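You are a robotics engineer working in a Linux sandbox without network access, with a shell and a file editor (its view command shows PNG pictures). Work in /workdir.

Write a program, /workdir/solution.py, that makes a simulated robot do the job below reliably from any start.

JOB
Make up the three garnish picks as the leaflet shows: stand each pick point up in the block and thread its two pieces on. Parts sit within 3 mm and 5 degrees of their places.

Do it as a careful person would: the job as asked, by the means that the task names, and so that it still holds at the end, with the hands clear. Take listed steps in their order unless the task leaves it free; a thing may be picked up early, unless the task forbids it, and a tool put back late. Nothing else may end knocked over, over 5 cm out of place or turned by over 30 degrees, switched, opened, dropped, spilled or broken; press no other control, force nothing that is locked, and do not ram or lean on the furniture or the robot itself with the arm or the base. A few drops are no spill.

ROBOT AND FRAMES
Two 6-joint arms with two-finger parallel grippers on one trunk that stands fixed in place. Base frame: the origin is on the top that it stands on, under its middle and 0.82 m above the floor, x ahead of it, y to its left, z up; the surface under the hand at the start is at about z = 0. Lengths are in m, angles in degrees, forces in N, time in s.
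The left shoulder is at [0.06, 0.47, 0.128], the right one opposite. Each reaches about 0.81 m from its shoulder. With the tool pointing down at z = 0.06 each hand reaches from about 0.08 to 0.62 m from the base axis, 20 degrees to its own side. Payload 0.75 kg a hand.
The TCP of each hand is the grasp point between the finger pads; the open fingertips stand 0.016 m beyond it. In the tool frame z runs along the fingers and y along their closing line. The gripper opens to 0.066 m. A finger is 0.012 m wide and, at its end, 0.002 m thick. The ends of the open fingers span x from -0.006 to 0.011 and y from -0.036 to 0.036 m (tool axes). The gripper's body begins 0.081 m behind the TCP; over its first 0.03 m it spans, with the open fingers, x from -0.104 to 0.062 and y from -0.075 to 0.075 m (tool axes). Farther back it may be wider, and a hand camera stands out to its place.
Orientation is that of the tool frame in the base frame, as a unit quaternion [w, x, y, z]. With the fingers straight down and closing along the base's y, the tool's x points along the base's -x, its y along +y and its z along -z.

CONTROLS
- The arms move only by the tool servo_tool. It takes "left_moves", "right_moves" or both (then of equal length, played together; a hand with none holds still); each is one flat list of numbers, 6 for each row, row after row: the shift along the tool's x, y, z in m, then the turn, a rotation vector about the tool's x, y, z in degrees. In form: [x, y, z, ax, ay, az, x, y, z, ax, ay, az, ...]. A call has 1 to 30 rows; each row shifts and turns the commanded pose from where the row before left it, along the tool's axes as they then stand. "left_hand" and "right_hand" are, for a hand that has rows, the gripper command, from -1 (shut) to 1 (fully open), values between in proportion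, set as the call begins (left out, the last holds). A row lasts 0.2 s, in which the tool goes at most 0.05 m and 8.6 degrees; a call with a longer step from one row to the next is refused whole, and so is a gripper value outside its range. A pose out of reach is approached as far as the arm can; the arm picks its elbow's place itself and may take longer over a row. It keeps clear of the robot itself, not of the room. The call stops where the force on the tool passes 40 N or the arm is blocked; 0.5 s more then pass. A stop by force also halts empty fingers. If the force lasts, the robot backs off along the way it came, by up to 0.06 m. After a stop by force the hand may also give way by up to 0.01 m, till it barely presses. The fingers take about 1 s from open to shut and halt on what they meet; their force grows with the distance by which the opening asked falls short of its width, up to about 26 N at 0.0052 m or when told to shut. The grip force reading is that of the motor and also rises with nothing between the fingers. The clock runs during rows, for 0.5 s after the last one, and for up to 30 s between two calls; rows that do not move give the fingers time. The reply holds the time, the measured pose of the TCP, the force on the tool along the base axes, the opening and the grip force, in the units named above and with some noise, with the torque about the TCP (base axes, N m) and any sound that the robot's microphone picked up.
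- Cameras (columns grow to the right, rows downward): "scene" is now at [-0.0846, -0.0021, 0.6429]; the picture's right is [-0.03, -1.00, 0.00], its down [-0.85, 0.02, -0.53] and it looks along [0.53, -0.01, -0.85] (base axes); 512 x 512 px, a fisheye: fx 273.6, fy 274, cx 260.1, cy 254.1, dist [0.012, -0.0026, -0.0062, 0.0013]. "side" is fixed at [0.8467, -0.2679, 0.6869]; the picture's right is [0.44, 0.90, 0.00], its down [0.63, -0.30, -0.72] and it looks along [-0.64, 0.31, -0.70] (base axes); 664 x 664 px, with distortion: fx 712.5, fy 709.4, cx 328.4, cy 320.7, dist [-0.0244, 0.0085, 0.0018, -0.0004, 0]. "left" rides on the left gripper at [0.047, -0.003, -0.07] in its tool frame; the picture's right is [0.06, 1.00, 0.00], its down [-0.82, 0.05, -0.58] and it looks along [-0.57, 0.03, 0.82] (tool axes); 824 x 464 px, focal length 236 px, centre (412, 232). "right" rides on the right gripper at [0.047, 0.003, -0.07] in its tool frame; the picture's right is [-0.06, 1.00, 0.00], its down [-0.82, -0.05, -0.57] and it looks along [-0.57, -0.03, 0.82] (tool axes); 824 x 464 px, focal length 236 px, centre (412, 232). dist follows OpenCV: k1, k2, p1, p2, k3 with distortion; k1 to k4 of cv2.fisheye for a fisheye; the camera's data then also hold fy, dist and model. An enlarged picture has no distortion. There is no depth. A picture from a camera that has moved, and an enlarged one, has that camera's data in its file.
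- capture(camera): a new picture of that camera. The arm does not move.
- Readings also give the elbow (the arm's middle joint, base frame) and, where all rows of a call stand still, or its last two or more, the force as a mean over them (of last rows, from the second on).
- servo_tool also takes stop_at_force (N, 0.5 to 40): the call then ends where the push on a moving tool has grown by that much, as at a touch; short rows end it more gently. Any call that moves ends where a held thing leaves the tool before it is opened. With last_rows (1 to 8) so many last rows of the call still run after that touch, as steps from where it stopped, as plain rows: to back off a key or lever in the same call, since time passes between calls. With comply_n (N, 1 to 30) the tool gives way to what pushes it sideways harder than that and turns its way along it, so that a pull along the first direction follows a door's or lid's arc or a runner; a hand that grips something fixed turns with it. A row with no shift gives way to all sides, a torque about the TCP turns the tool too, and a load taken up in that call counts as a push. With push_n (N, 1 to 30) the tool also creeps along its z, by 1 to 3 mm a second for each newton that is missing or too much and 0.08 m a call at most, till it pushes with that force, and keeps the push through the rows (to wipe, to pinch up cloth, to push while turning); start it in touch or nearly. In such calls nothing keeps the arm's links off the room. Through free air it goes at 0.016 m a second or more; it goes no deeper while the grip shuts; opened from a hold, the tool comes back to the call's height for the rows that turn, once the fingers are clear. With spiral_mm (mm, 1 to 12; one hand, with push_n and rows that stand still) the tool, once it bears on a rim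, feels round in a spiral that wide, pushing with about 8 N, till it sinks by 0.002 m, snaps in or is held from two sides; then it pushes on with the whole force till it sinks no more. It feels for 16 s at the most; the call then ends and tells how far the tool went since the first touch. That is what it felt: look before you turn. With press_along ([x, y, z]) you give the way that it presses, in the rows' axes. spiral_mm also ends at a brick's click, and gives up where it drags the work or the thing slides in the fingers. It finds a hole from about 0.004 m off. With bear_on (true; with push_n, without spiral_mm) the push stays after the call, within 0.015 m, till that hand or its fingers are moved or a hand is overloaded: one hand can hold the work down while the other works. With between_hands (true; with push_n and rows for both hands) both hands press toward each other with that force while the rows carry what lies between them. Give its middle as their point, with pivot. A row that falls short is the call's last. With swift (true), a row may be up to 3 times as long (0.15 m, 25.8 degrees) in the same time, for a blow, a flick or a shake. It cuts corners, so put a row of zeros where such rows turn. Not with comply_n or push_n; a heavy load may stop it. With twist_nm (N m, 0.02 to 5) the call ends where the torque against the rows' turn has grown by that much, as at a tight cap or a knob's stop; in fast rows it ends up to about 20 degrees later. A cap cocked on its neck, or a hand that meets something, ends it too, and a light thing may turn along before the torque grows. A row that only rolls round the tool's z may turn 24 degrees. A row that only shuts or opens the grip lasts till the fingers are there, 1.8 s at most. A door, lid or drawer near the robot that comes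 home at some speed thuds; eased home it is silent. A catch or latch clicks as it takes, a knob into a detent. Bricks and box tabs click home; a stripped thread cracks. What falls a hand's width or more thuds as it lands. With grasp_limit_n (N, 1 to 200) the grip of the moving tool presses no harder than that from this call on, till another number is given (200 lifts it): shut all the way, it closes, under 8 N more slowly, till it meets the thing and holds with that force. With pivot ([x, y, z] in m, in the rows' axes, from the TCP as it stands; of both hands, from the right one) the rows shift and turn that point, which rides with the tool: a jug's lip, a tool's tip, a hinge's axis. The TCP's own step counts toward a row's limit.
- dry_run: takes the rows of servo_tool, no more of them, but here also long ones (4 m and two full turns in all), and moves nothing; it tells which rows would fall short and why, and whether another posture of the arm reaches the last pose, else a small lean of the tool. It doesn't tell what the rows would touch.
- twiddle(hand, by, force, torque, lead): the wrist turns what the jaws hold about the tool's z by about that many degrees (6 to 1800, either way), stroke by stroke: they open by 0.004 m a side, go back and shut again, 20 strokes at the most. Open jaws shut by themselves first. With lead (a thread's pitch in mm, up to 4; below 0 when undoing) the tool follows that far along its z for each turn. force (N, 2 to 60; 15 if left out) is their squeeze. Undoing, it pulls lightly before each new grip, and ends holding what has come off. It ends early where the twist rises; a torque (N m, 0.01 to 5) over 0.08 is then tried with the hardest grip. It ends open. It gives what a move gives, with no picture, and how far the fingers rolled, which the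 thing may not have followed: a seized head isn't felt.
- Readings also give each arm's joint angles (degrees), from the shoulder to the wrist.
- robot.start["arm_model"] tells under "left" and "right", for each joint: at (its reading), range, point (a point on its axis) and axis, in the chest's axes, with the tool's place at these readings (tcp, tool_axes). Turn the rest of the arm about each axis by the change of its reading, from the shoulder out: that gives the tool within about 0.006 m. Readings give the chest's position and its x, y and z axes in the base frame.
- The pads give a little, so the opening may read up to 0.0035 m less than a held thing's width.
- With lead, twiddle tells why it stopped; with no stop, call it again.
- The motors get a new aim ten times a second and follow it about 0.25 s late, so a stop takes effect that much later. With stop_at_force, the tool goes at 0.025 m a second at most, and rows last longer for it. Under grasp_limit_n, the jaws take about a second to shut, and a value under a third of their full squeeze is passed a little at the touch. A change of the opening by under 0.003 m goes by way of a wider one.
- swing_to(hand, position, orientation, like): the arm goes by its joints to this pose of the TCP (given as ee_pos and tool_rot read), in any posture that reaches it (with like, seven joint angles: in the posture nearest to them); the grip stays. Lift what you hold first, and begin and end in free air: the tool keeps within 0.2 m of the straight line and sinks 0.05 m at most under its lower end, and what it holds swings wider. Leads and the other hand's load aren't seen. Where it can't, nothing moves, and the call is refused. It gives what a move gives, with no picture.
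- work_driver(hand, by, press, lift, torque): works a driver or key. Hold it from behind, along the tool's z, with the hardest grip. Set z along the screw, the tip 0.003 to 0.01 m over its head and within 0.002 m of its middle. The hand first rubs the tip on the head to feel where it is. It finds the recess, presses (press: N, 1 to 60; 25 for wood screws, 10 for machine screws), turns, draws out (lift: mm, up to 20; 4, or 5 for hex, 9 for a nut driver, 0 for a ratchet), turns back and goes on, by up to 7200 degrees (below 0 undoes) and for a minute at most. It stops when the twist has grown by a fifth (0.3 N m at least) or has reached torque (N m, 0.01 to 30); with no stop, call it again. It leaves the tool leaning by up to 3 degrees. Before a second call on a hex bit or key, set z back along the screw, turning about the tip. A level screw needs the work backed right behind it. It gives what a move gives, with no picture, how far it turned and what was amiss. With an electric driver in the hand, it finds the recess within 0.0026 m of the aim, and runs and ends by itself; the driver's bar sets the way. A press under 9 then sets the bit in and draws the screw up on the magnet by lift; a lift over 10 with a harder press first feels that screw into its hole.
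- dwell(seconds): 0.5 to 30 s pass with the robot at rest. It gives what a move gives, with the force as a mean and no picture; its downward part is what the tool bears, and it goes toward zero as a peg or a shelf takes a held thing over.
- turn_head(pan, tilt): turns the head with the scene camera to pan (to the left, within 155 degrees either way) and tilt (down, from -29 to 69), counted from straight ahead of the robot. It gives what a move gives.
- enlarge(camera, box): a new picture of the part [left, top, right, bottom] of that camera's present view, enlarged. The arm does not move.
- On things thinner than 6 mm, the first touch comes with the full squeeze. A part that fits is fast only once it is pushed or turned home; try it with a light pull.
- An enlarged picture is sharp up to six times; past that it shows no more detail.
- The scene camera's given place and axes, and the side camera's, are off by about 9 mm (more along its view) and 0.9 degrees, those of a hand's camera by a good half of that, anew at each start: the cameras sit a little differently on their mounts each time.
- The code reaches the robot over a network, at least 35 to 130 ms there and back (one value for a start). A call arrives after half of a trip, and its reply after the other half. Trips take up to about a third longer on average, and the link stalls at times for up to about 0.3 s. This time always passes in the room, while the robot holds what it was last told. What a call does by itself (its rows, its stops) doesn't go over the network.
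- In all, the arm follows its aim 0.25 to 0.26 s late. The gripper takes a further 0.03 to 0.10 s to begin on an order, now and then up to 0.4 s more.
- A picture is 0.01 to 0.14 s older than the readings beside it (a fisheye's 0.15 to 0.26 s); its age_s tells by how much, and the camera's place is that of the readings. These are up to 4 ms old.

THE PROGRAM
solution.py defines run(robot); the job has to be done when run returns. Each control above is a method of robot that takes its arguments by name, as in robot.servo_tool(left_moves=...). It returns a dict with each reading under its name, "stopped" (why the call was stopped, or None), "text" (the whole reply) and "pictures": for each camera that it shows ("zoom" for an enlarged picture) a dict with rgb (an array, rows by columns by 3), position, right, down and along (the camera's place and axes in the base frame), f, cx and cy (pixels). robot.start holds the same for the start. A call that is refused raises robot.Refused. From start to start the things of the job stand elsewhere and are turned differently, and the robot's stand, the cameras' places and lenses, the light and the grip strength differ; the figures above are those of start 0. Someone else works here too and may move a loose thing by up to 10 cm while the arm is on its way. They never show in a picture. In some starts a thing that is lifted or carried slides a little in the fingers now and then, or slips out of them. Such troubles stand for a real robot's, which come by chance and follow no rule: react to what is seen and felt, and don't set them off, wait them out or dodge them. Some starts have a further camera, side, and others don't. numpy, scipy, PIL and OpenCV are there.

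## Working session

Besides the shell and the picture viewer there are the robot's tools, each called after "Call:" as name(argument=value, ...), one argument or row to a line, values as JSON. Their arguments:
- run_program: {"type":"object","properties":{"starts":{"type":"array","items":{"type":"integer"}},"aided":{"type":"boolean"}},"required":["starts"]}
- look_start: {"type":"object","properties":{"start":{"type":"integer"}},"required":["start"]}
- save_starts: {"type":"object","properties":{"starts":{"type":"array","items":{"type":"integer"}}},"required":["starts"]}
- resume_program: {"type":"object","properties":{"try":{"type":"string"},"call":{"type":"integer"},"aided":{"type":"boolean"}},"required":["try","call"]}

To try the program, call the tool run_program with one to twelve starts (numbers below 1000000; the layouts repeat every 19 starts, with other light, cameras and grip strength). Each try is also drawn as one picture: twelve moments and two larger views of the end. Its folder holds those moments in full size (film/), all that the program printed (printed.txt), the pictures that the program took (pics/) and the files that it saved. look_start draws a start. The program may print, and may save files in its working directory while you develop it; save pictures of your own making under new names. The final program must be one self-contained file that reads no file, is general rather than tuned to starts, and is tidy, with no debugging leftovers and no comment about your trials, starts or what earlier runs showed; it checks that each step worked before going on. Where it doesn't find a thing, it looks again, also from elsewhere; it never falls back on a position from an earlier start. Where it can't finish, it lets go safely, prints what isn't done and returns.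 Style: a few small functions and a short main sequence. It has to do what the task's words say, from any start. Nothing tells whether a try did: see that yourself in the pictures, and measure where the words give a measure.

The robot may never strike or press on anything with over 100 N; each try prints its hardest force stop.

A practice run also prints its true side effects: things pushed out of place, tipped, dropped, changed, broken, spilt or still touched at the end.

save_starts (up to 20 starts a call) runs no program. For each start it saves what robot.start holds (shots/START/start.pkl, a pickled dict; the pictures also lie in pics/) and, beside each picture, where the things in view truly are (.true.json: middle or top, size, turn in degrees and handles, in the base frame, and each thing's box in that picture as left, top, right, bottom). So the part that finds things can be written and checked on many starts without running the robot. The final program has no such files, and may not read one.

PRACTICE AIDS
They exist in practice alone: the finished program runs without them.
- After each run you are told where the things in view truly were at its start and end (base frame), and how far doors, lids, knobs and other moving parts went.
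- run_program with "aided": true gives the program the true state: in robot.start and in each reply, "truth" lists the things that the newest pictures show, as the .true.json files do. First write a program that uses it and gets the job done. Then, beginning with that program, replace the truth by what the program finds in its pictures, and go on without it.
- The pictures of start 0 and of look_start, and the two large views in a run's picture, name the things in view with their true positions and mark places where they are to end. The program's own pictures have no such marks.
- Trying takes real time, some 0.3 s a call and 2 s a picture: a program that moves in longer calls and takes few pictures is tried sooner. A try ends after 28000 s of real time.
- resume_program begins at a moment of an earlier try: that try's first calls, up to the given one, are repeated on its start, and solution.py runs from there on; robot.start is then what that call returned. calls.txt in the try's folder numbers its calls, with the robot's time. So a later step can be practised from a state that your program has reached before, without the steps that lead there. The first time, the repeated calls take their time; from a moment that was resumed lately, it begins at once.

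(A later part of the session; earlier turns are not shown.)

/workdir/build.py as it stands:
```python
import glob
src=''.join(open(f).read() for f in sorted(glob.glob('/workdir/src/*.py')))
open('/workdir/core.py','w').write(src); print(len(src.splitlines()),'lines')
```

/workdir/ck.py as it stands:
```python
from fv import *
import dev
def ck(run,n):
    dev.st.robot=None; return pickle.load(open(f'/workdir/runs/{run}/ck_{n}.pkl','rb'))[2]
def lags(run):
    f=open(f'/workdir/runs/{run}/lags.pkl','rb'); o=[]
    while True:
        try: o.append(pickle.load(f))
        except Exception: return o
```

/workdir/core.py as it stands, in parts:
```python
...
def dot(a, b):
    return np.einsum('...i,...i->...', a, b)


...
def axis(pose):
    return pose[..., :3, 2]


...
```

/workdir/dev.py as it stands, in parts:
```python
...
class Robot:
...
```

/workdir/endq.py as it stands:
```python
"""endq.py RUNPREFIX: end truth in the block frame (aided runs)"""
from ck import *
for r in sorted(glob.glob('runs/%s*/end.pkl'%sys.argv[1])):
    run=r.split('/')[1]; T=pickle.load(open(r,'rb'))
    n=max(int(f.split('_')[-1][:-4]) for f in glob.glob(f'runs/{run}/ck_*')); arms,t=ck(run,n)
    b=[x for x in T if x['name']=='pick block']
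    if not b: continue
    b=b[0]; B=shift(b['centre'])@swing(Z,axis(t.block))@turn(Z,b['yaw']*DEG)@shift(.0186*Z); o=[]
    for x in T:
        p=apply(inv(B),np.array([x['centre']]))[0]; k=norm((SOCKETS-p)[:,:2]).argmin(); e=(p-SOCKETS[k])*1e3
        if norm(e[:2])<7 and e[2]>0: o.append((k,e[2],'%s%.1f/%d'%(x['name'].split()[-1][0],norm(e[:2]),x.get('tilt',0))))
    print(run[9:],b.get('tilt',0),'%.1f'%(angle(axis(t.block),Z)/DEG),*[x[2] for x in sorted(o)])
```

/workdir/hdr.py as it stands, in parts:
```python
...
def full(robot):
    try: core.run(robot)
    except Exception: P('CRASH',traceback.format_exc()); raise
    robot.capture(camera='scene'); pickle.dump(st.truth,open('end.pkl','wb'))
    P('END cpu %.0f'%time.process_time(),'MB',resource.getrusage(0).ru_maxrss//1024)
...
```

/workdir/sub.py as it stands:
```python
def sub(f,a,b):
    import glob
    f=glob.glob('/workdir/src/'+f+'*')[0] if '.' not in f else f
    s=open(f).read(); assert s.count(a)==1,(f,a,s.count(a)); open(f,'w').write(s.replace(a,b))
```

```bash
cd /workdir && sed -n 810,1180p core.py
```

```text
def awkwardness(arm, poses, rise, opening, obstacles):
    """A cost for coming down by `rise` to each tool pose."""
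    way = shift(np.linspace(0, 1, 5)[:, None, None] ** 2 * rise) @ poses
    leeway = arm.leeway(way).min(0)
    cost = np.where(leeway > 0, np.maximum(1 - leeway / (20 * DEG), 0) ** 2, 50 - leeway)
    cost[leeway > 0] += crowding(arm, way[:, leeway > 0], opening, obstacles).max(0)
    for failure in arm.failures:
        cost += 0.4 * np.exp(-norm(to_step(inv(failure) @ poses) / doubt(30, 40)) ** 2)
    return cost


def grasps(thing):
    """The tool poses that take hold of a thing, grouped by their tilt."""
    point, held, turns = place(thing.pose), PAD, np.arange(0, 360, 15) * DEG
    if thing.shape is PICK:
        point, held, turns = place(thing.pose @ shift(PICK_GRIP * Z)) + 0.5 * MM * Z, FINGERTIP, turns[::12]
    return [hand_at(point, heading(axis(thing.pose)) + turns, tilt * DEG, held) for tilt in range(-50, 51, 10)]


def askew(thing, poses):
    """Which grasps close neither across a thing's axis nor on its flat ends."""
    endwise = np.abs(dot(poses[:, :3, 1], axis(thing.pose)))
    return (0.24 < endwise) & (endwise < 0.98)


def releases(load, poses):
    """The tool poses that put a load (a thing in the tool frame) in these poses, whichever way round."""
    ways_round = SPINS[::6] if load.shape is PICK else np.concatenate([SPINS, SPINS @ turn(X, np.pi)])
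    return (poses.reshape(-1, 1, 4, 4) @ ways_round @ inv(load.pose)).reshape(-1, 4, 4)


def best_goal(arm, load, goal, obstacles):
    """The least cost of bringing a load to the goal, and the tool's pose there."""
    poses = releases(load, goal.poses)
    poses = poses[np.argsort(poses[:, 2, 2])][:max(1, (poses[:, 2, 2] < -0.3).sum())]
    costs = awkwardness(arm, poses, goal.rise, width(load) + GAPE, obstacles)
    costs += 0.6 * (poses[:, 2, 0] + 0.4) ** 2 + 50 * (poses[:, 2, 2] > -0.3)
    return costs.min(), poses[costs.argmin()]


def best_move(arms, thing, goal, obstacles, inertia=0):
    """The arm and grasp that best bring a thing to the goal. Inertia favours the way the hand is turned now."""
    best = Move(np.inf, arms[0], thing, None, goal)
    for arm, poses in product(arms, grasps(thing)):
        costs = awkwardness(arm, poses, HOVER, width(thing) + GAPE, obstacles) + DOABLE * askew(thing, poses)
        costs += 0.02 * norm(arm.joints_for(poses)[:, [3, 5]]) + inertia * arm.turning_to(poses) ** 2
        for index in np.argsort(costs)[:3]:
            if costs[index] < min(best.cost, 50):
                onward = best_goal(arm, Thing(thing.shape, inv(poses[index]) @ thing.pose), goal, obstacles)[0]
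                best = min(best, Move(costs[index] + onward, arm, thing, poses[index], goal), key=cost_of)
    return best


def cost_of(move):
    return move.cost


def goal_at(table, socket):
    """Where the next part is let go."""
    pick, level = table.block @ seat(socket, 0), table.done[socket]
    if level == 0:
        return Goal(pick @ shift(4 * MM * Z), PICK_LENGTH * axis(pick))
    height = (seat(socket, level) - seat(socket, 0))[2, 3] + 4 * MM
    return Goal(pick @ shift(height * Z), (PICK_LENGTH + 32 * MM - height) * axis(pick))


def move_to(arms, table, socket, things, standing=()):
    """The best move of one of these things to a socket, with picks taken to stand in further sockets."""
    goal = goal_at(table, socket)
    more = [part for other in standing for part in solids_of(Thing(PICK, table.block @ seat(other, 0)))]
    return min((best_move(arms, thing, goal, table.obstacles(but=thing) + more) for thing in things), key=cost_of)


def next_move(arms, table):
    """The next socket and its move, chosen so that no pick bars the way of a later one."""
    due = table.due()
    if min(table.done) > 0:
        moves = {socket: move_to(arms, table, socket, table.parts_for(socket)) for socket in due}
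        return min(moves.items(), key=lambda item: item[1].cost)
    options = [[pick] for pick in table.all_of(PICK)] + [[Thing(PICK, pose) for pose in rests(table, PICK)[:12:3]]]
    move = cache(lambda socket, option, standing: move_to(arms, table, socket, options[option], standing))

    def total(plan):
        return sum(min(move(socket, pick, plan[0][:index]).cost, move(socket, -1, plan[0][:index]).cost + DOABLE)
                   for index, (socket, pick) in enumerate(zip(*plan)))
    sockets, picks = min(product(permutations(due), permutations(range(len(options) - 1))), key=total)
    return sockets[0], move(sockets[0], picks[0], ())


def rests(table, shape):
    """Poses in which a part can be laid down in the open, those with the most room first."""
    spots = COUNTER[70:215:10, 280:520:10].reshape(-1, 3)
    edge = distance(solid(table.known[BOARD], 0 * Z, [250, 95, 500]), spots)
    spots = spots + np.outer(edge < 0, BOARD_HEIGHT * Z)
    room = np.min([distance(body, spots) for body in table.obstacles()[2:]] + [2 * np.abs(edge)], 0)
    spots = spots[np.argsort(0.1 * norm(spots - [0.3, 0, 0]) - np.minimum(room, 0.1))[:40:5]]
    if shape is PICK:
        return (shift(spots[:, None] + 6 * MM * Z) @ SPINS[::2] @ LYING).reshape(-1, 4, 4)
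    lying = shift(spots[:, None] + shape.radius * Z) @ SPINS[:12:3] @ turn(Y, np.pi / 2)
    return np.concatenate([shift(spots + shape.half * Z), lying.reshape(-1, 4, 4)])


def relay(arms, table, socket, move):
    """For a move that cannot well be done: a move to a resting place from which it can."""
    if move.cost > DOABLE:
        shape, obstacles = move.thing.shape, table.obstacles(but=move.thing)
        poses = rests(table, shape)
        costs = np.array([best_move(arms, Thing(shape, pose), move.goal, obstacles).cost for pose in poses])
        detour = best_move(arms, move.thing, Goal(poses[costs < costs.min() + 0.2], HOVER), obstacles)
        return detour if detour.cost + costs.min() + 0.3 < move.cost else None


def outlooks(arm, table, point, tilts=(-30, 0, 20, 40), distances=(110, 190), wanted=15):
    """Joint angles from which the hand's camera has a clear view of a point, the steepest first.
    Where the arm hardly gets near enough, views from further back are added."""
    choices = product(range(0, 360, 20), tilts, (-25, 0, 25), distances)
    azimuth, tilt, lean, away = (np.array(list(choices)) * [DEG, DEG, DEG, MM]).T
    poses = hand_at(point, azimuth, tilt, 0 * Z) @ turn(X, lean) @ shift(-0.01 * X - away[:, None] * Z)
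    poses = poses[arm.leeway(poses) > 8 * DEG]
    poses = poses[crowding(arm, poses, arm.opening, table.obstacles(), 50 * MM) < 0.01]
    joints = arm.joints_for(poses[np.argsort(poses[:, 2, 2] + 0.02 * np.abs(arm.joints_for(poses)[:, 5]))])
    if len(joints) >= wanted or max(distances) > 700:
        return joints
    return np.r_[joints, outlooks(arm, table, point, range(20, 61, 10), [max(distances) + 50], wanted - len(joints))]


# ---- Skills ----

def travel(arm, table, joints):
    """Swings the arm to these joint angles in an arc just high enough to clear everything."""
    along, obstacles = np.linspace(0, 1, 60)[:, None], table.obstacles()
    line = arm.joints + (joints - arm.joints) * (1 - np.cos(np.pi * along)) / 2
    arcs = np.array([[0, -lift, fold, 0, 0, 0] for lift in (0, 4, 8, 14, 22, 32) for fold in (0, -15, 15)]) * DEG
    paths = line + np.sin(np.pi * along) * arcs[:, None]
    costs = crowding(arm, arm.pose_at(paths), arm.opening, obstacles, 30 * MM, arm.load).mean(1) + 0.05 * norm(arcs)
    costs += 10 * np.abs(paths - paths.clip(*JOINT_RANGE)).mean(1).max(1)
    arm.follow(paths[costs.argmin()])


def park(arm, table):
    if norm(arm.joints - PARKED) > 5 * DEG:
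        travel(arm, table, PARKED)
        arm.rest_at(PARKED)


def learn_arm(arm, table):
    """Calibrates an arm by looking at the block from postures that differ as much as can be."""
    park(arm, table)
    arm.find_mount()
    block, mount, options = table.block, arm.mount, outlooks(arm, table, place(table.block))
    tour, sightings = [options[0]], []
    while len(tour) < 9:
        tour.append(options[norm((options[:, None] - tour) * [2, 2, 1.5, 1, 1.5, 0.4]).min(1).argmax()])
    while tour:
        travel(arm, table, tour.pop(0))
        view = arm.look(surroundings(Thing(BLOCK, block)))
        with suppress(Setback):
            sightings.append((arm.joints, inv(view.pose) @ table.find(BLOCK, [view])))
            misfits = arm.calibrate(sightings, block, mount)
        tour.sort(key=lambda joints: np.abs(joints - arm.joints).max())
    park(arm, table)
    table.survey()
    if len(sightings) < 6 or np.sort(misfits)[-2] > 6 or norm(place(table.block - block)) > 2 * MM:
        raise Setback(f'the {arm.side} arm could not be calibrated')


def search(arms, table):
    """Looks for the next part from the head, and failing that from the hands."""
    table.survey()
    behind_block = place(table.block) * [1.2, 1.2, 0]
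    for point in [behind_block] + [np.array([x, y, 0]) for y in (0, 0.3, -0.3) for x in (0.45, 0.15)]:
        arm = arms[int(point[1] < 0)]
        if not table.due():
            travel(arm, table, outlooks(arm, table, point)[0])
            table.seek([arm.look()], arm.look)
            park(arm, table)
    if not table.due():
        raise Setback('the next part is nowhere to be seen')


def holds(arm):
    """Whether the fingers still feel their load."""
    if arm.load and arm.opening < 0.4 * width(arm.load):
        arm.load = None
    return arm.load is not None


def held(arm):
    """The load as a thing in the room."""
    if not holds(arm):
        raise Setback(f'the {arm.side} hand is empty')
    return Thing(arm.load.shape, arm.pose @ arm.load.pose)


def in_hand(arm, margin=0.05):
    """Measures how the load sits in the fingers. It counts as having slid if that explains the view better."""
    (shape, pose), view = sight(arm.look, held(arm), doubt(1.5, 6), 0.25)
    before, now = (fit(shape, [view], each[None], 0, doubt(0.01, 0.01))[1] for each in (held(arm).pose, pose))
    if now > before + margin:
        arm.load = Thing(shape, inv(arm.pose) @ pose)


def fetch(table, move):
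    """Looks at a part from above, takes hold of it and lifts it."""
    arm = move.arm
    arm.open_to(0.04)
    travel(arm, table, arm.joints_for(shift(HOVER) @ move.grasp))
    table.forget(move.thing)
    seen, view = sight(arm.look, move.thing, ROUGH, 0.4)
    thing = table.rested(seen, view) if norm(middle(table.rested(seen, view)) - middle(seen)) < 6 * MM else seen
    cost, _, _, grasp, _ = best_move([arm], thing, move.goal, table.obstacles(), inertia=2)
    if cost > move.cost + 0.5:
        table.loose.append(thing)
        raise Setback(f'the {thing.shape.name} lies otherwise than it seemed')
    load = Thing(thing.shape, inv(grasp) @ thing.pose)
    arm.open_to(width(load) + GAPE)
    arm.glide(shift(HOVER / 2) @ grasp)
    arm.settle(shift(HOVER / 2) @ grasp, 2 * MM)
    try:
        arm.glide(shift(1.5 * MM * Z) @ grasp, 0.2)
        arm.settle(grasp, 0.8 * MM)
        arm.open_to(0, grasp_limit_n=200 if thing.shape is PICK else 7)
        arm.load = load
    finally:
        arm.glide(shift(HOVER) @ grasp)
    in_hand(arm, margin=0)


def carry(arm, table, goal):
    """Brings the load over its goal. Gives the tool's pose at the goal."""
    cost, pose = best_goal(arm, arm.load, goal, table.obstacles())
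    if cost > 5 * DOABLE:
        raise Setback(f'the {arm.load.shape.name} cannot be placed as it is held')
    travel(arm, table, arm.joints_for(shift(goal.rise) @ pose))
    return pose


def holding_at(arm, pose):
    """The tool pose that puts the load in this pose with the least turning."""
    return min(releases(arm.load, pose), key=arm.turning_to)


def let_go(arm):
    opening, arm.load = width(arm.load) + GAPE, None
    arm.open_to(opening)


def stand(arm, table, socket):
    """Feels the held pick into its socket."""
    pick = table.block @ seat(socket, 0)
    pose = holding_at(arm, pick @ shift((SOCKET_DEPTH + 3 * MM) * Z))
    arm.glide(shift(12 * MM * axis(pick)) @ pose)
    confirm([table.look, arm.look], Thing(BLOCK, table.block), doubt(0.4, 0.15), 0.2)
    arm.glide(shift(2 * MM * axis(pick)) @ pose, 0.2)
    arm.settle(pose, 0.8 * MM, place(arm.load.pose))
    with suppress(Setback):
        arm.send([arm.aim] * 2, push_n=3, spiral_mm=5, press_along=(-axis(arm.load.pose)).tolist())
    if norm(place(inv(pick) @ held(arm).pose) * [0.7, 0.7, 1]) > 8 * MM:
        raise Setback('the pick did not go into its socket')


def thread(arm, table, socket):
    """Lines the held piece up with the pick's point and slides it down."""
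    point = Thing(POINT, table.block @ seat(socket, 0))
    confirm([arm.look, table.look], point, doubt(0.3, 1), 0.2)
    pick = sight(arm.look, point, doubt(0.3, 1), 0.2, [table.block_view])[0].pose
    goal, piece = goal_at(table, socket), arm.load.shape

    def over_point(mm):
        return pick @ shift((PICK_LENGTH + piece.half + mm * MM) * Z)
    arm.glide(holding_at(arm, over_point(7)))
    arm.settle(holding_at(arm, over_point(3)), MM, place(arm.load.pose))
    arm.glide(holding_at(arm, over_point(-12)), 0.1)
    in_hand(arm)
    if norm(place(inv(over_point(-12)) @ held(arm).pose) * [1, 1, 0.7]) > 5 * MM:
        raise Setback(f'the {piece.name} did not go onto the point')
    # In a sloping block the pick may lean downhill. Drawn uphill and eased back, it stands square.
    uphill = (Z - axis(table.block)) * norm(place(goal.poses - pick))
    for offset in (0.75 * uphill + 6 * MM * axis(pick), 0.2 * uphill):
        arm.glide(shift(place(goal.poses - held(arm).pose) + offset) @ arm.pose, 0.15)


def mount(arm, table, socket):
    """Lowers the load into its place at a socket and checks that it stays there."""
    level, above = table.done[socket], arm.pose
    try:
        in_hand(arm)
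        (thread if level else stand)(arm, table, socket)
        let_go(arm)
        close_up = arm.look(surroundings(table.part_at(socket, level)))
    finally:
        arm.glide(above, 0.3)
    park(arm, table)
    table.tick_off(socket, lambda points: close_up)


def deliver(arm, table, socket):
    """Mounts the load, with a fresh look at the counter after each try that fails."""
    for _ in range(3):
        pose = carry(arm, table, goal_at(table, socket))
        with suppress(Setback), blaming(arm.failures, pose):
            return mount(arm, table, socket)
        park(arm, table)
        table.survey()
        if not holds(arm):
            return table.tick_off(socket, table.look)
    raise Setback(f'the {arm.load.shape.name} does not go into its place')


def lay_down(arm, table, goal):
    pose = carry(arm, table, goal)
    arm.glide(shift(4 * MM * Z) @ pose, 0.2)
    with suppress(Setback):
        arm.settle(shift(MM * Z) @ pose, MM)
    let_go(arm)
    arm.glide(shift(goal.rise) @ pose)


# ---- The job ----

def stand_by(arms, table):
    """Lays down whatever is held and takes both arms out of the way."""
    for arm in arms:
        if arm.load:
            lay_down(arm, table, Goal(rests(table, arm.load.shape), HOVER))
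        park(arm, table)


def advance(arms, table):
    """Brings the next part to its place, or else to where it can be taken better."""
    stand_by(arms, table)
    search(arms, table)
    socket, move = next_move(arms, table)
    detour = relay(arms, table, socket, move)
    move = detour or move
    if move.cost > 5 * DOABLE:
        raise Setback(f'the {move.thing.shape.name} cannot be reached')
    with blaming(table.misses, middle(move.thing)), blaming(move.arm.failures, move.grasp):
        fetch(table, move)
    if detour:
        lay_down(move.arm, table, move.goal)
    else:
        deliver(move.arm, table, socket)


def persist(action, *arguments):
    for _ in range(5):
        with suppress(Setback):
            return action(*arguments)
    return action(*arguments)


def run(robot):
    arms, done = [Arm(robot, side) for side in ('left', 'right')], [0, 0, 0]
    try:
        for arm in arms:
            persist(arm.swing_to, PARKED)
        table = persist(Table, robot, done, cycle([-10, 15, -35]))
        for arm in arms:
            persist(learn_arm, arm, table)
        try:
            for _ in range(30):
                if min(done) < 3:
                    persist(advance, arms, table)
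        finally:
            persist(stand_by, arms, table)
    except (Setback, robot.Refused) as trouble:
        print(f'Giving up: {trouble}.')
    for drink, parts, count in zip(DRINKS, RECIPE, done):
        print(f'{drink}:', 'not done, lacks ' + ', '.join(part.name for part in parts[count:]) if count < 3 else 'done')
```

```bash
cd /workdir && cat > skew.py <<'EOF'
_askew=core.askew
def askew(thing,poses):
    a=_askew(thing,poses)
    e=np.abs(dot(poses[:,:3,1],axis(thing.pose)))
    return 0.6*~((e>.4)&(e<.9)) if a.any() else a
core.askew=askew
def run(robot): full(dev.Robot(robot))
EOF
cat hdr.py skew.py > solution.py
```

```text
(no output)
```

Call:
run_program(
  starts=[0,1,4,6,11,13],
  aided=true,
)

```text
start 0: the program ran to its end; ended at 868 s after 415 calls; force stops 0; side effects: none; picture: runs/035_start0/film.png
truly, at the start (base frame, m): pick block middle [0.31, 0.02, 0.028], turned -90.0 degrees; bamboo pick middle [0.287, 0.166, 0.016], turned -90.0 degrees; green olive middle [0.181, 0.0, 0.013], turned -146.0 degrees; black olive middle [0.167, -0.18, 0.012], turned 93.0 degrees; bamboo pick middle [0.287, 0.208, 0.016], turned -90.0 degrees; pitted cherry middle [0.316, -0.279, 0.01], turned 8.0 degrees; pitted cherry middle [0.153, 0.059, 0.01], turned 21.0 degrees; bamboo pick middle [0.287, 0.25, 0.016], turned -90.0 degrees; pearl onion middle [0.218, -0.187, 0.02], turned 152.0 degrees; green olive middle [0.165, 0.155, 0.009], turned -41.0 degrees; teal garnish board middle [0.29, 0.02, 0.005], turned -90.0 degrees; garnish leaflet middle [0.65, -0.08, 0.133], turned -97.0 degrees; top tool unit drawer middle [0.18, -0.022, -0.128], slid to 0.0 (shut 0.0, open 0.475)
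truly, at the end (base frame, m): pick block middle [0.31, 0.02, 0.028], turned -90.0 degrees; bamboo pick middle [0.318, 0.09, 0.083], turned -90.0 degrees; green olive middle [0.317, 0.091, 0.07], turned -158.0 degrees; black olive middle [0.317, 0.09, 0.095], turned 166.0 degrees; bamboo pick middle [0.318, -0.05, 0.083], turned -90.0 degrees; pitted cherry middle [0.318, 0.019, 0.067], turned 40.0 degrees; pitted cherry middle [0.317, 0.02, 0.087], turned -35.0 degrees; bamboo pick middle [0.318, 0.02, 0.083], turned -90.0 degrees; pearl onion middle [0.318, -0.051, 0.067], turned -95.0 degrees; green olive middle [0.317, -0.049, 0.09], turned 22.0 degrees; tumbler middle [0.245, -0.49, 0.046], turned -90.0 degrees; shot glass middle [0.235, 0.63, 0.03], turned -90.0 degrees; coaster middle [0.26, -0.61, 0.003], turned -90.0 degrees; shot glass middle [0.235, 0.71, 0.03], turned -90.0 degrees; coaster middle [0.25, -0.74, 0.003], turned -70.0 degrees; soda button middle [0.065, -0.74, 0.041], slid to -0.0 (shut 0.0, open 0.004)
truly, parts that move: top tool unit drawer slides from 0 (shut) to 475 (open) mm: 0 at the start, 0 to 0 on the way, 0 at the end; soda button slides from 0 (shut) to 4 (open) mm: -0 at the start, -0 to -0 on the way, -0 at the end
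Martini: done
Manhattan: done
Gibson: done

start 1: the program ran to its end; ended at 985 s after 463 calls; force stops 0; side effects: none; picture: runs/035_start1/film.png
truly, at the start (base frame, m): pick block middle [0.155, 0.141, 0.023], turned 94.0 degrees; bamboo pick middle [0.294, 0.179, 0.016], turned -91.0 degrees; green olive middle [0.326, -0.081, 0.023], turned -59.0 degrees; black olive middle [0.311, 0.012, 0.022], turned 75.0 degrees; bamboo pick middle [0.294, 0.221, 0.016], turned -91.0 degrees; pitted cherry middle [0.299, 0.13, 0.02], turned -50.0 degrees; pitted cherry middle [0.317, -0.228, 0.011], turned -22.0 degrees; bamboo pick middle [0.295, 0.263, 0.016], turned -91.0 degrees; pearl onion middle [0.245, 0.059, 0.02], turned 157.0 degrees; green olive middle [0.203, -0.053, 0.023], turned 127.0 degrees; teal garnish board middle [0.294, 0.033, 0.005], turned -91.0 degrees; garnish leaflet middle [0.616, 0.035, 0.133], turned -71.0 degrees; top tool unit drawer middle [0.18, -0.022, -0.128], slid to 0.0 (shut 0.0, open 0.475); shot glass middle [0.235, 0.63, 0.03], turned -90.0 degrees
truly, at the end (base frame, m): pick block middle [0.155, 0.141, 0.023], turned 94.0 degrees; bamboo pick middle [0.144, 0.07, 0.076], turned 94.0 degrees; green olive middle [0.144, 0.071, 0.063], turned 17.0 degrees; black olive middle [0.143, 0.071, 0.088], turned 64.0 degrees; bamboo pick middle [0.134, 0.21, 0.076], turned 94.0 degrees; pitted cherry middle [0.14, 0.139, 0.06], turned 27.0 degrees; pitted cherry middle [0.139, 0.14, 0.08], turned 169.0 degrees; bamboo pick middle [0.139, 0.14, 0.076], turned 94.0 degrees; pearl onion middle [0.136, 0.21, 0.06], turned -139.0 degrees; green olive middle [0.133, 0.211, 0.083], turned 157.0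 degrees; tumbler middle [0.245, -0.49, 0.046], turned -90.0 degrees; shot glass middle [0.235, 0.63, 0.03], turned -90.0 degrees; coaster middle [0.26, -0.61, 0.003], turned -90.0 degrees; shot glass middle [0.235, 0.71, 0.03], turned -90.0 degrees; coaster middle [0.25, -0.74, 0.003], turned -70.0 degrees; soda button middle [0.065, -0.74, 0.041], slid to -0.0 (shut 0.0, open 0.004)
truly, parts that move: top tool unit drawer slides from 0 (shut) to 475 (open) mm: 0 at the start, 0 to 0 on the way, 0 at the end; soda button slides from 0 (shut) to 4 (open) mm: -0 at the start, -0 to -0 on the way, -0 at the end; second tool unit drawer slides from 0 (shut) to 475 (open) mm: 0 at the start, 0 to 0 on the way, 0 at the end
Martini: done
Manhattan: done
Gibson: done

start 4: the program ran to its end; ended at 901 s after 448 calls; force stops 0; side effects: none; picture: runs/035_start4/film.png
truly, at the start (base frame, m): pick block middle [0.175, -0.209, 0.025], turned 178.0 degrees; bamboo pick middle [0.287, 0.016, 0.016], turned -90.0 degrees; green olive middle [0.409, -0.163, 0.009], turned -69.0 degrees; black olive middle [0.269, -0.407, 0.012], turned -117.0 degrees; bamboo pick middle [0.287, 0.058, 0.016], turned -90.0 degrees; pitted cherry middle [0.208, -0.008, 0.02], turned -106.0 degrees; pitted cherry middle [0.311, -0.021, 0.02], turned -59.0 degrees; bamboo pick middle [0.287, 0.1, 0.016], turned -90.0 degrees; pearl onion middle [0.216, -0.396, 0.01], turned 166.0 degrees; green olive middle [0.159, -0.366, 0.013], turned -163.0 degrees; shot glass middle [0.235, 0.48, 0.03], turned -90.0 degrees; shot glass middle [0.235, 0.56, 0.03], turned -90.0 degrees; tumbler middle [0.245, -0.64, 0.046], turned -90.0 degrees; teal garnish board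 middle [0.29, -0.13, 0.005], turned -90.0 degrees
truly, at the end (base frame, m): pick block middle [0.175, -0.21, 0.025], turned 178.0 degrees; bamboo pick middle [0.101, -0.215, 0.075], turned -92.0 degrees; green olive middle [0.242, -0.221, 0.071], turned 104.0 degrees; black olive middle [0.239, -0.22, 0.096], turned -58.0 degrees; bamboo pick middle [0.24, -0.22, 0.084], turned 178.0 degrees; pitted cherry middle [0.171, -0.218, 0.064], turned -145.0 degrees; pitted cherry middle [0.172, -0.217, 0.084], turned -109.0 degrees; bamboo pick middle [0.171, -0.218, 0.08], turned 178.0 degrees; pearl onion middle [0.102, -0.216, 0.059], turned -146.0 degrees; green olive middle [0.102, -0.216, 0.082], turned 175.0 degrees; shot glass middle [0.235, 0.48, 0.03], turned -90.0 degrees; shot glass middle [0.235, 0.56, 0.03], turned -90.0 degrees; tumbler middle [0.245, -0.64, 0.046], turned -90.0 degrees; coaster middle [0.26, -0.76, 0.003], turned -90.0 degrees
truly, parts that move: top tool unit drawer slides from 0 (shut) to 475 (open) mm: 0 at the start, 0 to 0 on the way, 0 at the end; second tool unit drawer slides from 0 (shut) to 475 (open) mm: 0 at the start, 0 to 0 on the way, 0 at the end
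Martini: done
Manhattan: done
Gibson: done

start 6: the program ran to its end; ended at 885 s after 407 calls; force stops 0; side effects: none; picture: runs/035_start6/film.png
truly, at the start (base frame, m): pick block middle [0.229, 0.061, 0.027], turned 8.0 degrees; bamboo pick middle [0.278, 0.172, 0.016], turned -89.0 degrees; green olive middle [0.215, -0.046, 0.023], turned -65.0 degrees; black olive middle [0.167, -0.156, 0.009], turned 91.0 degrees; bamboo pick middle [0.277, 0.214, 0.016], turned -89.0 degrees; pitted cherry middle [0.133, -0.097, 0.011], turned -55.0 degrees; pitted cherry middle [0.402, 0.018, 0.01], turned 91.0 degrees; bamboo pick middle [0.277, 0.256, 0.016], turned -89.0 degrees; pearl onion middle [0.314, -0.252, 0.01], turned 92.0 degrees; green olive middle [0.236, -0.113, 0.023], turned -47.0 degrees; teal garnish board middle [0.283, 0.026, 0.005], turned -89.0 degrees; garnish leaflet middle [0.615, -0.029, 0.133], turned -75.0 degrees; top tool unit drawer middle [0.18, -0.022, -0.128], slid to 0.0 (shut 0.0, open 0.475); tumbler middle [0.245, -0.49, 0.046], turned -90.0 degrees
truly, at the end (base frame, m): pick block middle [0.229, 0.061, 0.027], turned 8.0 degrees; bamboo pick middle [0.296, 0.078, 0.083], turned -172.0 degrees; green olive middle [0.157, 0.059, 0.068], turned -16.0 degrees; black olive middle [0.158, 0.059, 0.093], turned 31.0 degrees; bamboo pick middle [0.227, 0.069, 0.082], turned 98.0 degrees; pitted cherry middle [0.226, 0.068, 0.066], turned 59.0 degrees; pitted cherry middle [0.228, 0.069, 0.086], turned 105.0 degrees; bamboo pick middle [0.157, 0.058, 0.081], turned 98.0 degrees; pearl onion middle [0.296, 0.08, 0.067], turned 179.0 degrees; green olive middle [0.295, 0.079, 0.09], turned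 4.0 degrees; tumbler middle [0.245, -0.49, 0.046], turned -90.0 degrees; shot glass middle [0.235, 0.63, 0.03], turned -90.0 degrees; coaster middle [0.26, -0.61, 0.003], turned -90.0 degrees; shot glass middle [0.235, 0.71, 0.03], turned -90.0 degrees; coaster middle [0.25, -0.74, 0.003], turned -70.0 degrees; soda button middle [0.065, -0.74, 0.041], slid to -0.0 (shut 0.0, open 0.004)
truly, parts that move: top tool unit drawer slides from 0 (shut) to 475 (open) mm: 0 at the start, 0 to 0 on the way, 0 at the end; soda button slides from 0 (shut) to 4 (open) mm: -0 at the start, -0 to -0 on the way, -0 at the end; second tool unit drawer slides from 0 (shut) to 475 (open) mm: 0 at the start, 0 to 0 on the way, 0 at the end
Martini: done
Manhattan: done
Gibson: done

start 11: the program ran to its end; ended at 968 s after 466 calls; force stops 0; side effects: none; picture: runs/035_start11/film.png
truly, at the start (base frame, m): pick block middle [0.301, 0.049, 0.028], turned -86.0 degrees; bamboo pick middle [0.268, 0.193, 0.016], turned -86.0 degrees; green olive middle [0.175, -0.071, 0.009], turned 92.0 degrees; black olive middle [0.316, -0.153, 0.022], turned 3.0 degrees; bamboo pick middle [0.265, 0.235, 0.016], turned -86.0 degrees; pitted cherry middle [0.213, 0.099, 0.02], turned -77.0 degrees; pitted cherry middle [0.384, -0.167, 0.02], turned -23.0 degrees; bamboo pick middle [0.262, 0.277, 0.016], turned -86.0 degrees; pearl onion middle [0.215, 0.031, 0.02], turned -147.0 degrees; green olive middle [0.165, -0.246, 0.013], turned -45.0 degrees; teal garnish board middle [0.281, 0.048, 0.005], turned -86.0 degrees; garnish leaflet middle [0.654, -0.054, 0.133], turned -91.0 degrees; top tool unit drawer middle [0.18, -0.022, -0.128], slid to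 0.0 (shut 0.0, open 0.475)
truly, at the end (base frame, m): pick block middle [0.301, 0.049, 0.028], turned -86.0 degrees; bamboo pick middle [0.305, 0.119, 0.083], turned -176.0 degrees; green olive middle [0.313, -0.021, 0.09], turned -9.0 degrees; black olive middle [0.304, 0.119, 0.095], turned -44.0 degrees; bamboo pick middle [0.309, 0.05, 0.083], turned -85.0 degrees; pitted cherry middle [0.309, 0.051, 0.067], turned -21.0 degrees; pitted cherry middle [0.309, 0.051, 0.087], turned -20.0 degrees; bamboo pick middle [0.314, -0.02, 0.083], turned -85.0 degrees; pearl onion middle [0.313, -0.02, 0.067], turned -118.0 degrees; green olive middle [0.304, 0.119, 0.07], turned 178.0 degrees; tumbler middle [0.245, -0.49, 0.046], turned -90.0 degrees; shot glass middle [0.235, 0.63, 0.03], turned -90.0 degrees; coaster middle [0.26, -0.61, 0.003], turned -90.0 degrees; shot glass middle [0.235, 0.71, 0.03], turned -90.0 degrees; coaster middle [0.25, -0.74, 0.003], turned -70.0 degrees; soda button middle [0.065, -0.74, 0.041], slid to -0.0 (shut 0.0, open 0.004)
truly, parts that move: top tool unit drawer slides from 0 (shut) to 475 (open) mm: 0 at the start, 0 to 0 on the way, 0 at the end; soda button slides from 0 (shut) to 4 (open) mm: -0 at the start, -0 to -0 on the way, -0 at the end; second tool unit drawer slides from 0 (shut) to 475 (open) mm: 0 at the start, 0 to 0 on the way, 0 at the end; third tool unit drawer slides from 0 (shut) to 475 (open) mm: 0 at the start, 0 to 0 on the way, 0 at the end
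Martini: done
Manhattan: done
Gibson: done

start 13: the program ran to its end; ended at 866 s after 418 calls; force stops 0; side effects: none; picture: runs/035_start13/film.png
truly, at the start (base frame, m): pick block middle [0.314, 0.027, 0.028], turned -87.0 degrees; bamboo pick middle [0.283, 0.171, 0.016], turned -87.0 degrees; green olive middle [0.347, -0.186, 0.023], turned -65.0 degrees; black olive middle [0.197, -0.271, 0.012], turned 71.0 degrees; bamboo pick middle [0.28, 0.213, 0.016], turned -87.0 degrees; pitted cherry middle [0.221, -0.122, 0.02], turned 176.0 degrees; pitted cherry middle [0.167, 0.006, 0.011], turned 113.0 degrees; bamboo pick middle [0.278, 0.255, 0.016], turned -87.0 degrees; pearl onion middle [0.143, 0.112, 0.01], turned 119.0 degrees; green olive middle [0.301, -0.29, 0.013], turned 14.0 degrees; teal garnish board middle [0.294, 0.026, 0.005], turned -87.0 degrees; garnish leaflet middle [0.599, -0.07, 0.133], turned -98.0 degrees; top tool unit drawer middle [0.18, -0.022, -0.128], slid to 0.0 (shut 0.0, open 0.475); tumbler middle [0.245, -0.49, 0.046], turned -90.0 degrees
truly, at the end (base frame, m): pick block middle [0.314, 0.027, 0.028], turned -87.0 degrees; bamboo pick middle [0.319, 0.097, 0.083], turned -87.0 degrees; green olive middle [0.319, 0.096, 0.07], turned -33.0 degrees; black olive middle [0.318, 0.098, 0.095], turned -178.0 degrees; bamboo pick middle [0.323, 0.027, 0.083], turned -87.0 degrees; pitted cherry middle [0.321, 0.027, 0.067], turned -110.0 degrees; pitted cherry middle [0.324, 0.026, 0.087], turned -50.0 degrees; bamboo pick middle [0.327, -0.043, 0.083], turned -87.0 degrees; pearl onion middle [0.327, -0.042, 0.067], turned -168.0 degrees; green olive middle [0.328, -0.042,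 0.09], turned 73.0 degrees; tumbler middle [0.245, -0.49, 0.046], turned -90.0 degrees; shot glass middle [0.235, 0.63, 0.03], turned -90.0 degrees; coaster middle [0.26, -0.61, 0.003], turned -90.0 degrees; shot glass middle [0.235, 0.71, 0.03], turned -90.0 degrees; coaster middle [0.25, -0.74, 0.003], turned -70.0 degrees; soda button middle [0.065, -0.74, 0.041], slid to -0.0 (shut 0.0, open 0.004)
truly, parts that move: top tool unit drawer slides from 0 (shut) to 475 (open) mm: 0 at the start, 0 to 0 on the way, 0 at the end; soda button slides from 0 (shut) to 4 (open) mm: -0 at the start, -0 to -0 on the way, -0 at the end
Martini: done
Manhattan: done
Gibson: done
```

```bash
cd /workdir && export OPENBLAS_NUM_THREADS=1; python endq.py 035 2>&1 | tail -30; for s in 0 1 4 6 11 13; do echo == $s; ls runs/035_start$s | tr '\n' ' '; echo; done | head -4; cat dev.py | head -60
```

```text
0 0 0.1 o1.5/0 p0.1/0 o1.1/0 c1.0/0 p0.1/0 c1.1/180 o1.0/0 p0.1/0 o1.5/0
1 8 8.6 o1.9/8 p0.2/8 o1.4/8 c1.7/8 p0.1/8 c0.7/8 o0.5/8 p0.3/8 o1.3/8
11 0 0.0 o0.4/0 p1.0/0 o0.4/0 c1.4/0 p0.4/0 c1.4/0 o0.9/0 p0.3/0 o1.1/0
13 0 0.2 o1.4/0 p0.6/0 o0.9/0 c1.2/0 p0.9/0 c2.3/180 o1.3/0 p1.3/0 o2.2/0
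4 4 3.9 o0.4/4 p1.2/4 o1.4/4 c1.1/4 p0.4/4 c1.9/4 o0.4/4 p0.9/4 o1.2/4
6 1 1.1 o0.9/1 p1.7/1 o0.9/1 c1.7/1 p0.3/1 c1.2/179 o1.2/1 p1.1/1 o1.1/1
== 0
calls.txt ck_125.pkl ck_156.pkl ck_195.pkl ck_231.pkl ck_265.pkl ck_302.pkl ck_340.pkl ck_377.pkl ck_94.pkl end.pkl film film.png fits.pkl lags.pkl log.txt my pics printed.txt solution.py 
== 1
calls.txt ck_151.pkl ck_184.pkl ck_216.pkl ck_252.pkl ck_288.pkl ck_324.pkl ck_361.pkl ck_396.pkl ck_414.pkl ck_91.pkl end.pkl film film.png fits.pkl lags.pkl log.txt my pics printed.txt solution.py 
"""dev instrumentation: logs fits, pictures, truth"""
import os
os.environ.setdefault('OPENBLAS_NUM_THREADS','1')
import core, pickle, time, sys, traceback, numpy as np, cv2
cv2.setNumThreads(1)
np.set_printoptions(precision=2, suppress=True, linewidth=250)
class S: pass
st = S(); st.n = 0; st.clock = 0; st.truth = {}; st.f = None; st.pic = 0; st.last = None
def P(*a):
    if st.f is None: st.f = open('log.txt', 'w')
    print('[%d %.0f]' % (st.n, st.clock), *a, file=st.f, flush=True)
class Robot:
    def __init__(s, r): s.r = r; s.start = r.start; s.Refused = r.Refused; os.makedirs('my', exist_ok=True)
    def __getattr__(s, name):
        def call(**k):
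            r = getattr(s.r, name)(**k); st.n += 1; st.clock = r.get('clock', st.clock)
            if 'truth' in r: st.truth = r['truth']
            if 'left_ee_pos' in r or 'right_ee_pos' in r: st.last = r
            if r.get('stopped'): P('STOPPED', name, r['stopped'])
            for key in r:
                if 'sound' in key or 'hear' in key: P('SOUND', key, r[key])
            for p in (r.get('pictures') or {}).values():
                p['id'] = st.n; cv2.imwrite('my/%d.png' % st.n, p['rgb'][..., ::-1], [cv2.IMWRITE_PNG_COMPRESSION, 1])
                pickle.dump({k: v for k, v in p.items() if k != 'rgb'}, open('my/%d.pkl' % st.n, 'wb'))
            return r
        return call
def d(a, b): return core.to_step(core.inv(a) @ b) / core.doubt(1, 1)
def truth(name, near=None):
    t = [t for t in st.truth if name in t['name'] and not (name == 'pick' and 'block' in t['name'])]
    if near is not None: t = sorted(t, key=lambda t: np.linalg.norm(t['centre'] - near))[:1]
    return [(x['centre'], x.get('yaw'), x.get('tilt')) for x in t]
def install(quiet=('survey','learn_arm','__init__')):
    vi, vh, ft = core.View.__init__, core.View.hide, core.fit; out = open('fits.pkl', 'wb'); cnt = [0]
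    def init(s, p, pose, cast): vi(s, p, pose, cast); s.meta = (p.get('id'), pose, cast, [])
    def hide(s, c, pose): vh(s, c, pose); s.meta[3].append((c, pose))
    def fit(shape, views, guesses, *a, **k):
        r = ft(shape, views, guesses, *a, **k); fr = sys._getframe(1); who = fr.f_code.co_name + '<' + fr.f_back.f_code.co_name
        pickle.dump((shape.name, who, [v.meta for v in views], guesses, a, k, r), out); out.flush()
        if not any(q in who for q in quiet): P('  fit#%d' % cnt[0], who, shape.name, '%.2f' % r[1], d(guesses[0], r[0]))
        cnt[0] += 1
        return r
    core.View.__init__, core.View.hide, core.fit = init, hide, fit
    si = core.Setback.__init__
    def sinit(s, *a): si(s, *a); P('SETBACK', *a)
    core.Setback.__init__ = sinit
def after(obj, name, f):
    g = getattr(obj, name)
    def w(*a, **k):
        r = g(*a, **k); f(r, *a, **k); return r
    setattr(obj, name, w)
# checkpoints
import copyreg
def _shape(n): return [s for s in vars(core).values() if isinstance(s, core.Shape) and s.name == n][0]
def _rob(): return st.robot
for c in (core.Shape, core.Piece): copyreg.pickle(c, lambda s: (_shape, (s.name,)))
copyreg.pickle(Robot, lambda r: (_rob, ()))
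def save(tag, *obj): pickle.dump((st.n, st.truth, obj), open('ck_%d.pkl' % st.n, 'wb')); P('CHECKPOINT', tag)
def restore(robot, path):
    st.robot = robot; st.n, st.truth, obj = pickle.load(open('/workdir/runs/' + path, 'rb')); return obj
def startno(): return int(os.getcwd().split('start')[-1].split('_')[0])
```

```bash
cd /workdir && for s in 0 1 4 6 11 13; do echo == $s; grep -h -E "SETBACK|STOPPED|SOUND|CRASH" runs/035_start$s/log.txt | cut -c1-140 | head -12; grep -h "END cpu" runs/035_start$s/log.txt; done
```

```text
== 0
[118 241] STOPPED servo_tool stopped in row 2 (left hand): it sank and bears again, or is held from two sides; the commanded pose is now the
[119 242] SETBACK the left arm was stopped: stopped in row 2 (left hand): it sank and bears again, or is held from two sides; the commanded 
[145 297] SETBACK the block is not where it should be
[149 313] STOPPED servo_tool stopped in row 2 (left hand): it sank and bears again, or is held from two sides; the commanded pose is now the
[150 314] SETBACK the left arm was stopped: stopped in row 2 (left hand): it sank and bears again, or is held from two sides; the commanded 
[179 373] SETBACK the block is not where it should be
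[188 397] STOPPED servo_tool stopped in row 2 (left hand): it sank and bears again, or is held from two sides; the commanded pose is now the
[189 398] SETBACK the left arm was stopped: stopped in row 2 (left hand): it sank and bears again, or is held from two sides; the commanded 
[415 868] END cpu 94 MB 298
== 1
[118 248] SETBACK the pick did not go into its socket
[131 264] SETBACK the pick is not where it should be
[132 264] SETBACK the pick is not where it should be
[144 298] STOPPED servo_tool stopped in row 2 (left hand): it sank and bears again, or is held from two sides; the commanded pose is now the
[145 298] SETBACK the left arm was stopped: stopped in row 2 (left hand): it sank and bears again, or is held from two sides; the commanded 
[177 374] STOPPED servo_tool stopped in row 2 (left hand): it sank and bears again, or is held from two sides; the commanded pose is now the
[178 375] SETBACK the left arm was stopped: stopped in row 2 (left hand): it sank and bears again, or is held from two sides; the commanded 
[209 450] STOPPED servo_tool stopped in row 2 (left hand): it sank and bears again, or is held from two sides; the commanded pose is now the
[210 450] SETBACK the left arm was stopped: stopped in row 2 (left hand): it sank and bears again, or is held from two sides; the commanded 
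[414 876] SETBACK the cherry is not where it should be
[463 985] END cpu 107 MB 297
== 4
[91 152] SETBACK the right arm could not be calibrated
[113 219] SETBACK the block is not to be seen
[149 299] STOPPED servo_tool stopped in row 2 (left hand): it sank and bears again, or is held from two sides; the commanded pose is now the
[150 300] SETBACK the left arm was stopped: stopped in row 2 (left hand): it sank and bears again, or is held from two sides; the commanded 
[184 376] STOPPED servo_tool stopped in row 2 (left hand): it sank and bears again, or is held from two sides; the commanded pose is now the
[185 377] SETBACK the left arm was stopped: stopped in row 2 (left hand): it sank and bears again, or is held from two sides; the commanded 
[419 854] SETBACK the pick's point is not where it should be
[420 854] SETBACK the pick's point is not where it should be
[420 854] SETBACK the pick's point is not in its place
[433 872] SETBACK the pick's point is not where it should be
[448 901] END cpu 110 MB 294
== 6
[119 256] STOPPED servo_tool stopped in row 2 (left hand): it sank and bears again, or is held from two sides; the commanded pose is now the
[120 256] SETBACK the left arm was stopped: stopped in row 2 (left hand): it sank and bears again, or is held from two sides; the commanded 
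[151 333] STOPPED servo_tool stopped in row 2 (left hand): it sank and bears again, or is held from two sides; the commanded pose is now the
[152 334] SETBACK the left arm was stopped: stopped in row 2 (left hand): it sank and bears again, or is held from two sides; the commanded 
[183 409] STOPPED servo_tool stopped in row 2 (left hand): it sank and bears again, or is held from two sides; the commanded pose is now the
[184 410] SETBACK the left arm was stopped: stopped in row 2 (left hand): it sank and bears again, or is held from two sides; the commanded 
[407 885] END cpu 95 MB 299
== 11
[123 263] STOPPED servo_tool stopped in row 2 (left hand): it sank and bears again, or is held from two sides; the commanded pose is now the
[124 264] SETBACK the left arm was stopped: stopped in row 2 (left hand): it sank and bears again, or is held from two sides; the commanded 
[152 323] SETBACK the block is not where it should be
[156 340] STOPPED servo_tool stopped in row 2 (left hand): it sank and bears again, or is held from two sides; the commanded pose is now the
[157 341] SETBACK the left arm was stopped: stopped in row 2 (left hand): it sank and bears again, or is held from two sides; the commanded 
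[183 396] SETBACK the block is not where it should be
[187 405] STOPPED servo_tool stopped in row 2 (left hand): it sank and bears again, or is held from two sides; the commanded pose is now the
[188 406] SETBACK the left arm was stopped: stopped in row 2 (left hand): it sank and bears again, or is held from two sides; the commanded 
[287 615] STOPPED servo_tool stopped in row 9 (right hand): the held thing left the tool; the commanded pose is now the measured one
[288 616] SETBACK the right arm was stopped: stopped in row 9 (right hand): the held thing left the tool; the commanded pose is now the meas
[346 731] STOPPED servo_tool stopped in row 12 (right hand): the held thing left the tool; the commanded pose is now the measured one
[347 732] SETBACK the right arm was stopped: stopped in row 12 (right hand): the held thing left the tool; the commanded pose is now the mea
[466 968] END cpu 104 MB 293
== 13
[150 312] SETBACK the block is not where it should be
[154 320] STOPPED servo_tool stopped in row 2 (left hand): it sank and bears again, or is held from two sides; the commanded pose is now the
[155 321] SETBACK the left arm was stopped: stopped in row 2 (left hand): it sank and bears again, or is held from two sides; the commanded 
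[183 377] SETBACK the block is not where it should be
[418 866] END cpu 92 MB 287
```

```bash
cd /workdir && grep -n -E "cal |SETBACK|NEXT|rest_at" runs/035_start4/log.txt | head -14 | cut -c1-220; echo; awk -F'[][ ]' '$2>=275 && $2<=300' runs/035_start11/log.txt | cut -c1-170 | head -30; awk -F'[][ ]' '$2>=330 && $2<=348' runs/035_start11/log.txt | cut -c1-170 | head -30
```

```text
1:[1 1] rest_at 1 [ 0.   0.  -1.8]
2:[2 2] rest_at 1 [ 0.3  0.1 -1.5]
18:[48 65] cal [0.46 0.64 1.03 0.75 0.64 0.53 0.57 0.38] [ 2.8  -3.47  0.41  0.03  0.2   0.03] [ 0.2  -0.23 -0.09  0.6   1.44 -2.33]
19:[50 68] cal [0.5  0.68 1.01 0.84 0.62 0.64 0.55 0.48 0.63] [ 3.27 -3.69  0.17  0.03  0.19  0.03] [ 0.16 -0.32  0.03  0.61  1.41 -2.36]
20:[79 137] cal [232.21   1.23   1.28   0.63   0.95   1.32   1.38 231.99] [ 6.05 -1.72 -0.04  0.11  0.32  0.02] [ 0.14 -0.5   0.08  0.81  0.2   4.09]
21:[81 142] cal [232.39   1.15   1.24   0.8    0.92   1.09   1.16 232.34   0.95] [ 6.08 -1.76 -0.12  0.1   0.33  0.02] [ 0.14 -0.51  0.07  0.8   0.2   4.08]
22:[91 152] SETBACK the right arm could not be calibrated
23:[111 215] cal [1.05 0.72 0.4  1.01 0.87 0.52 1.02 0.48] [ 5.9  -1.78 -0.35  0.17  0.42  0.01] [ 0.08 -0.51  0.05  0.76  0.21  3.97]
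24:[113 219] SETBACK the block is not to be seen
26:[130 231] NEXT 0 left pick 0.18 [0.24 0.06 0.02] -40
50:[150 300] rest_at 1 [-0.06  0.02  0.39]
51:[150 300] SETBACK the left arm was stopped: stopped in row 2 (left hand): it sank and bears again, or is held from two sides; the commanded pose is now the measured one
57:[163 318] NEXT 1 left pick 0.34 [0.24 0.1  0.02] -50
81:[185 377] rest_at 1 [-0.08  0.62  0.41]

[275 590] glide [-0.53 -2.24  0.5 ] [0.24 0.15 0.07]
[276 592] settle [-0.68  0.36  0.94] [-0.09 -0.03 -0.13]
[277 595] glide [-0.45  0.13  0.47] [ 0.03 -0.22 -0.02]
[283 606] settle [-0.18  0.23 -1.03] [-0.1  -0.02 -0.02]
[284 609] open 0.0 -> 19.6
[285 612] glide [ 0.  -0.5 -2.7] [ 0.09 -0.07 -0.1 ]
[286 612]   fit#160 sight<in_hand onion 0.65 [-0.92 -0.1   0.8  -0.31  0.53 -0.  ]
[286 612]   fit#161 <genexpr><in_hand onion 0.12 [-0. -0. -0.  0. -0. -0.]
[286 612]   fit#162 <genexpr><in_hand onion 0.65 [-0.  0.  0. -0.  0. -0.]
[286 612] load [3.57 0.08 8.93] [-0.2  -0.01 -0.98]
[287 615] STOPPED servo_tool stopped in row 9 (right hand): the held thing left the tool; the commanded pose is now the measured one
[288 616] rest_at 1 [-0.49  0.2  -1.2 ]
[288 616] SETBACK the right arm was stopped: stopped in row 9 (right hand): the held thing left the tool; the commanded pose is now the measured one
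[288 616] CHECKPOINT [2, 2, 1]
[299 624]   fit#168 sight<identify onion 0.67 [  1.54   0.2   -1.82   0.07  -0.1  -10.87]
[299 624]   fit#169 sight<identify onion 0.68 [ 0.86  0.12 -1.85  0.07  0.06 -0.  ]
[299 624] NEXT 2 left onion 0.11 [0.22 0.03 0.02] 10
[300 632] open 40.0 -> 40.2
[336 699] NEXT 0 right black olive 0.06 [ 0.32 -0.16  0.02] 30
[337 706] open 40.0 -> 39.9
[339 712]   fit#189 sight<fetch black olive 0.57 [-0.14  2.22 -1.53  0.11 -0.3   5.45]
[339 712]   fit#190 sight<fetch black olive 0.58 [  0.24   0.04  -0.25   0.29   0.05 -30.08]
[340 715] open 29.6 -> 30.0
[341 718] glide [ 0.19 -1.01 -2.  ] [-0.    0.15 -0.25]
[342 720] settle [ 0.07 -1.22 -1.29] [ 0.11  0.16 -0.28]
[343 723] glide [ 0.97 -0.8  -0.12] [ 0.04 -0.16  0.42]
[344 724] settle [ 0.54 -0.41  0.03] [-0.06  0.08  0.09]
[345 727] open 0.0 -> 18.8
[346 731] STOPPED servo_tool stopped in row 12 (right hand): the held thing left the tool; the commanded pose is now the measured one
[347 732] rest_at 1 [ 0.2  -0.6  -0.26]
[347 732] SETBACK the right arm was stopped: stopped in row 12 (right hand): the held thing left the tool; the commanded pose is now the measured one
[347 732] CHECKPOINT [2, 2, 2]
```

```bash
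cd /workdir && python - <<'EOF'
from sub import sub
sub('j_', "np.sort(misfits)[-2] > 6", "(misfits < 6).sum() < 6")
EOF
python build.py; awk 'length>120' core.py | wc -l; python -m pyflakes core.py 2>&1 | head; grep -n "misfits" core.py; cp core.py solution.py; cp core.py cand_036.py; python -c "import solution"
```

```text
1180 lines
0
python3.13: No module named pyflakes
556:        """Fits the base, the joints' zeros and the camera's mount to sightings of the block. Gives their misfits."""
969:            misfits = arm.calibrate(sightings, block, mount)
973:    if len(sightings) < 6 or (misfits < 6).sum() < 6 or norm(place(table.block - block)) > 2 * MM:
```

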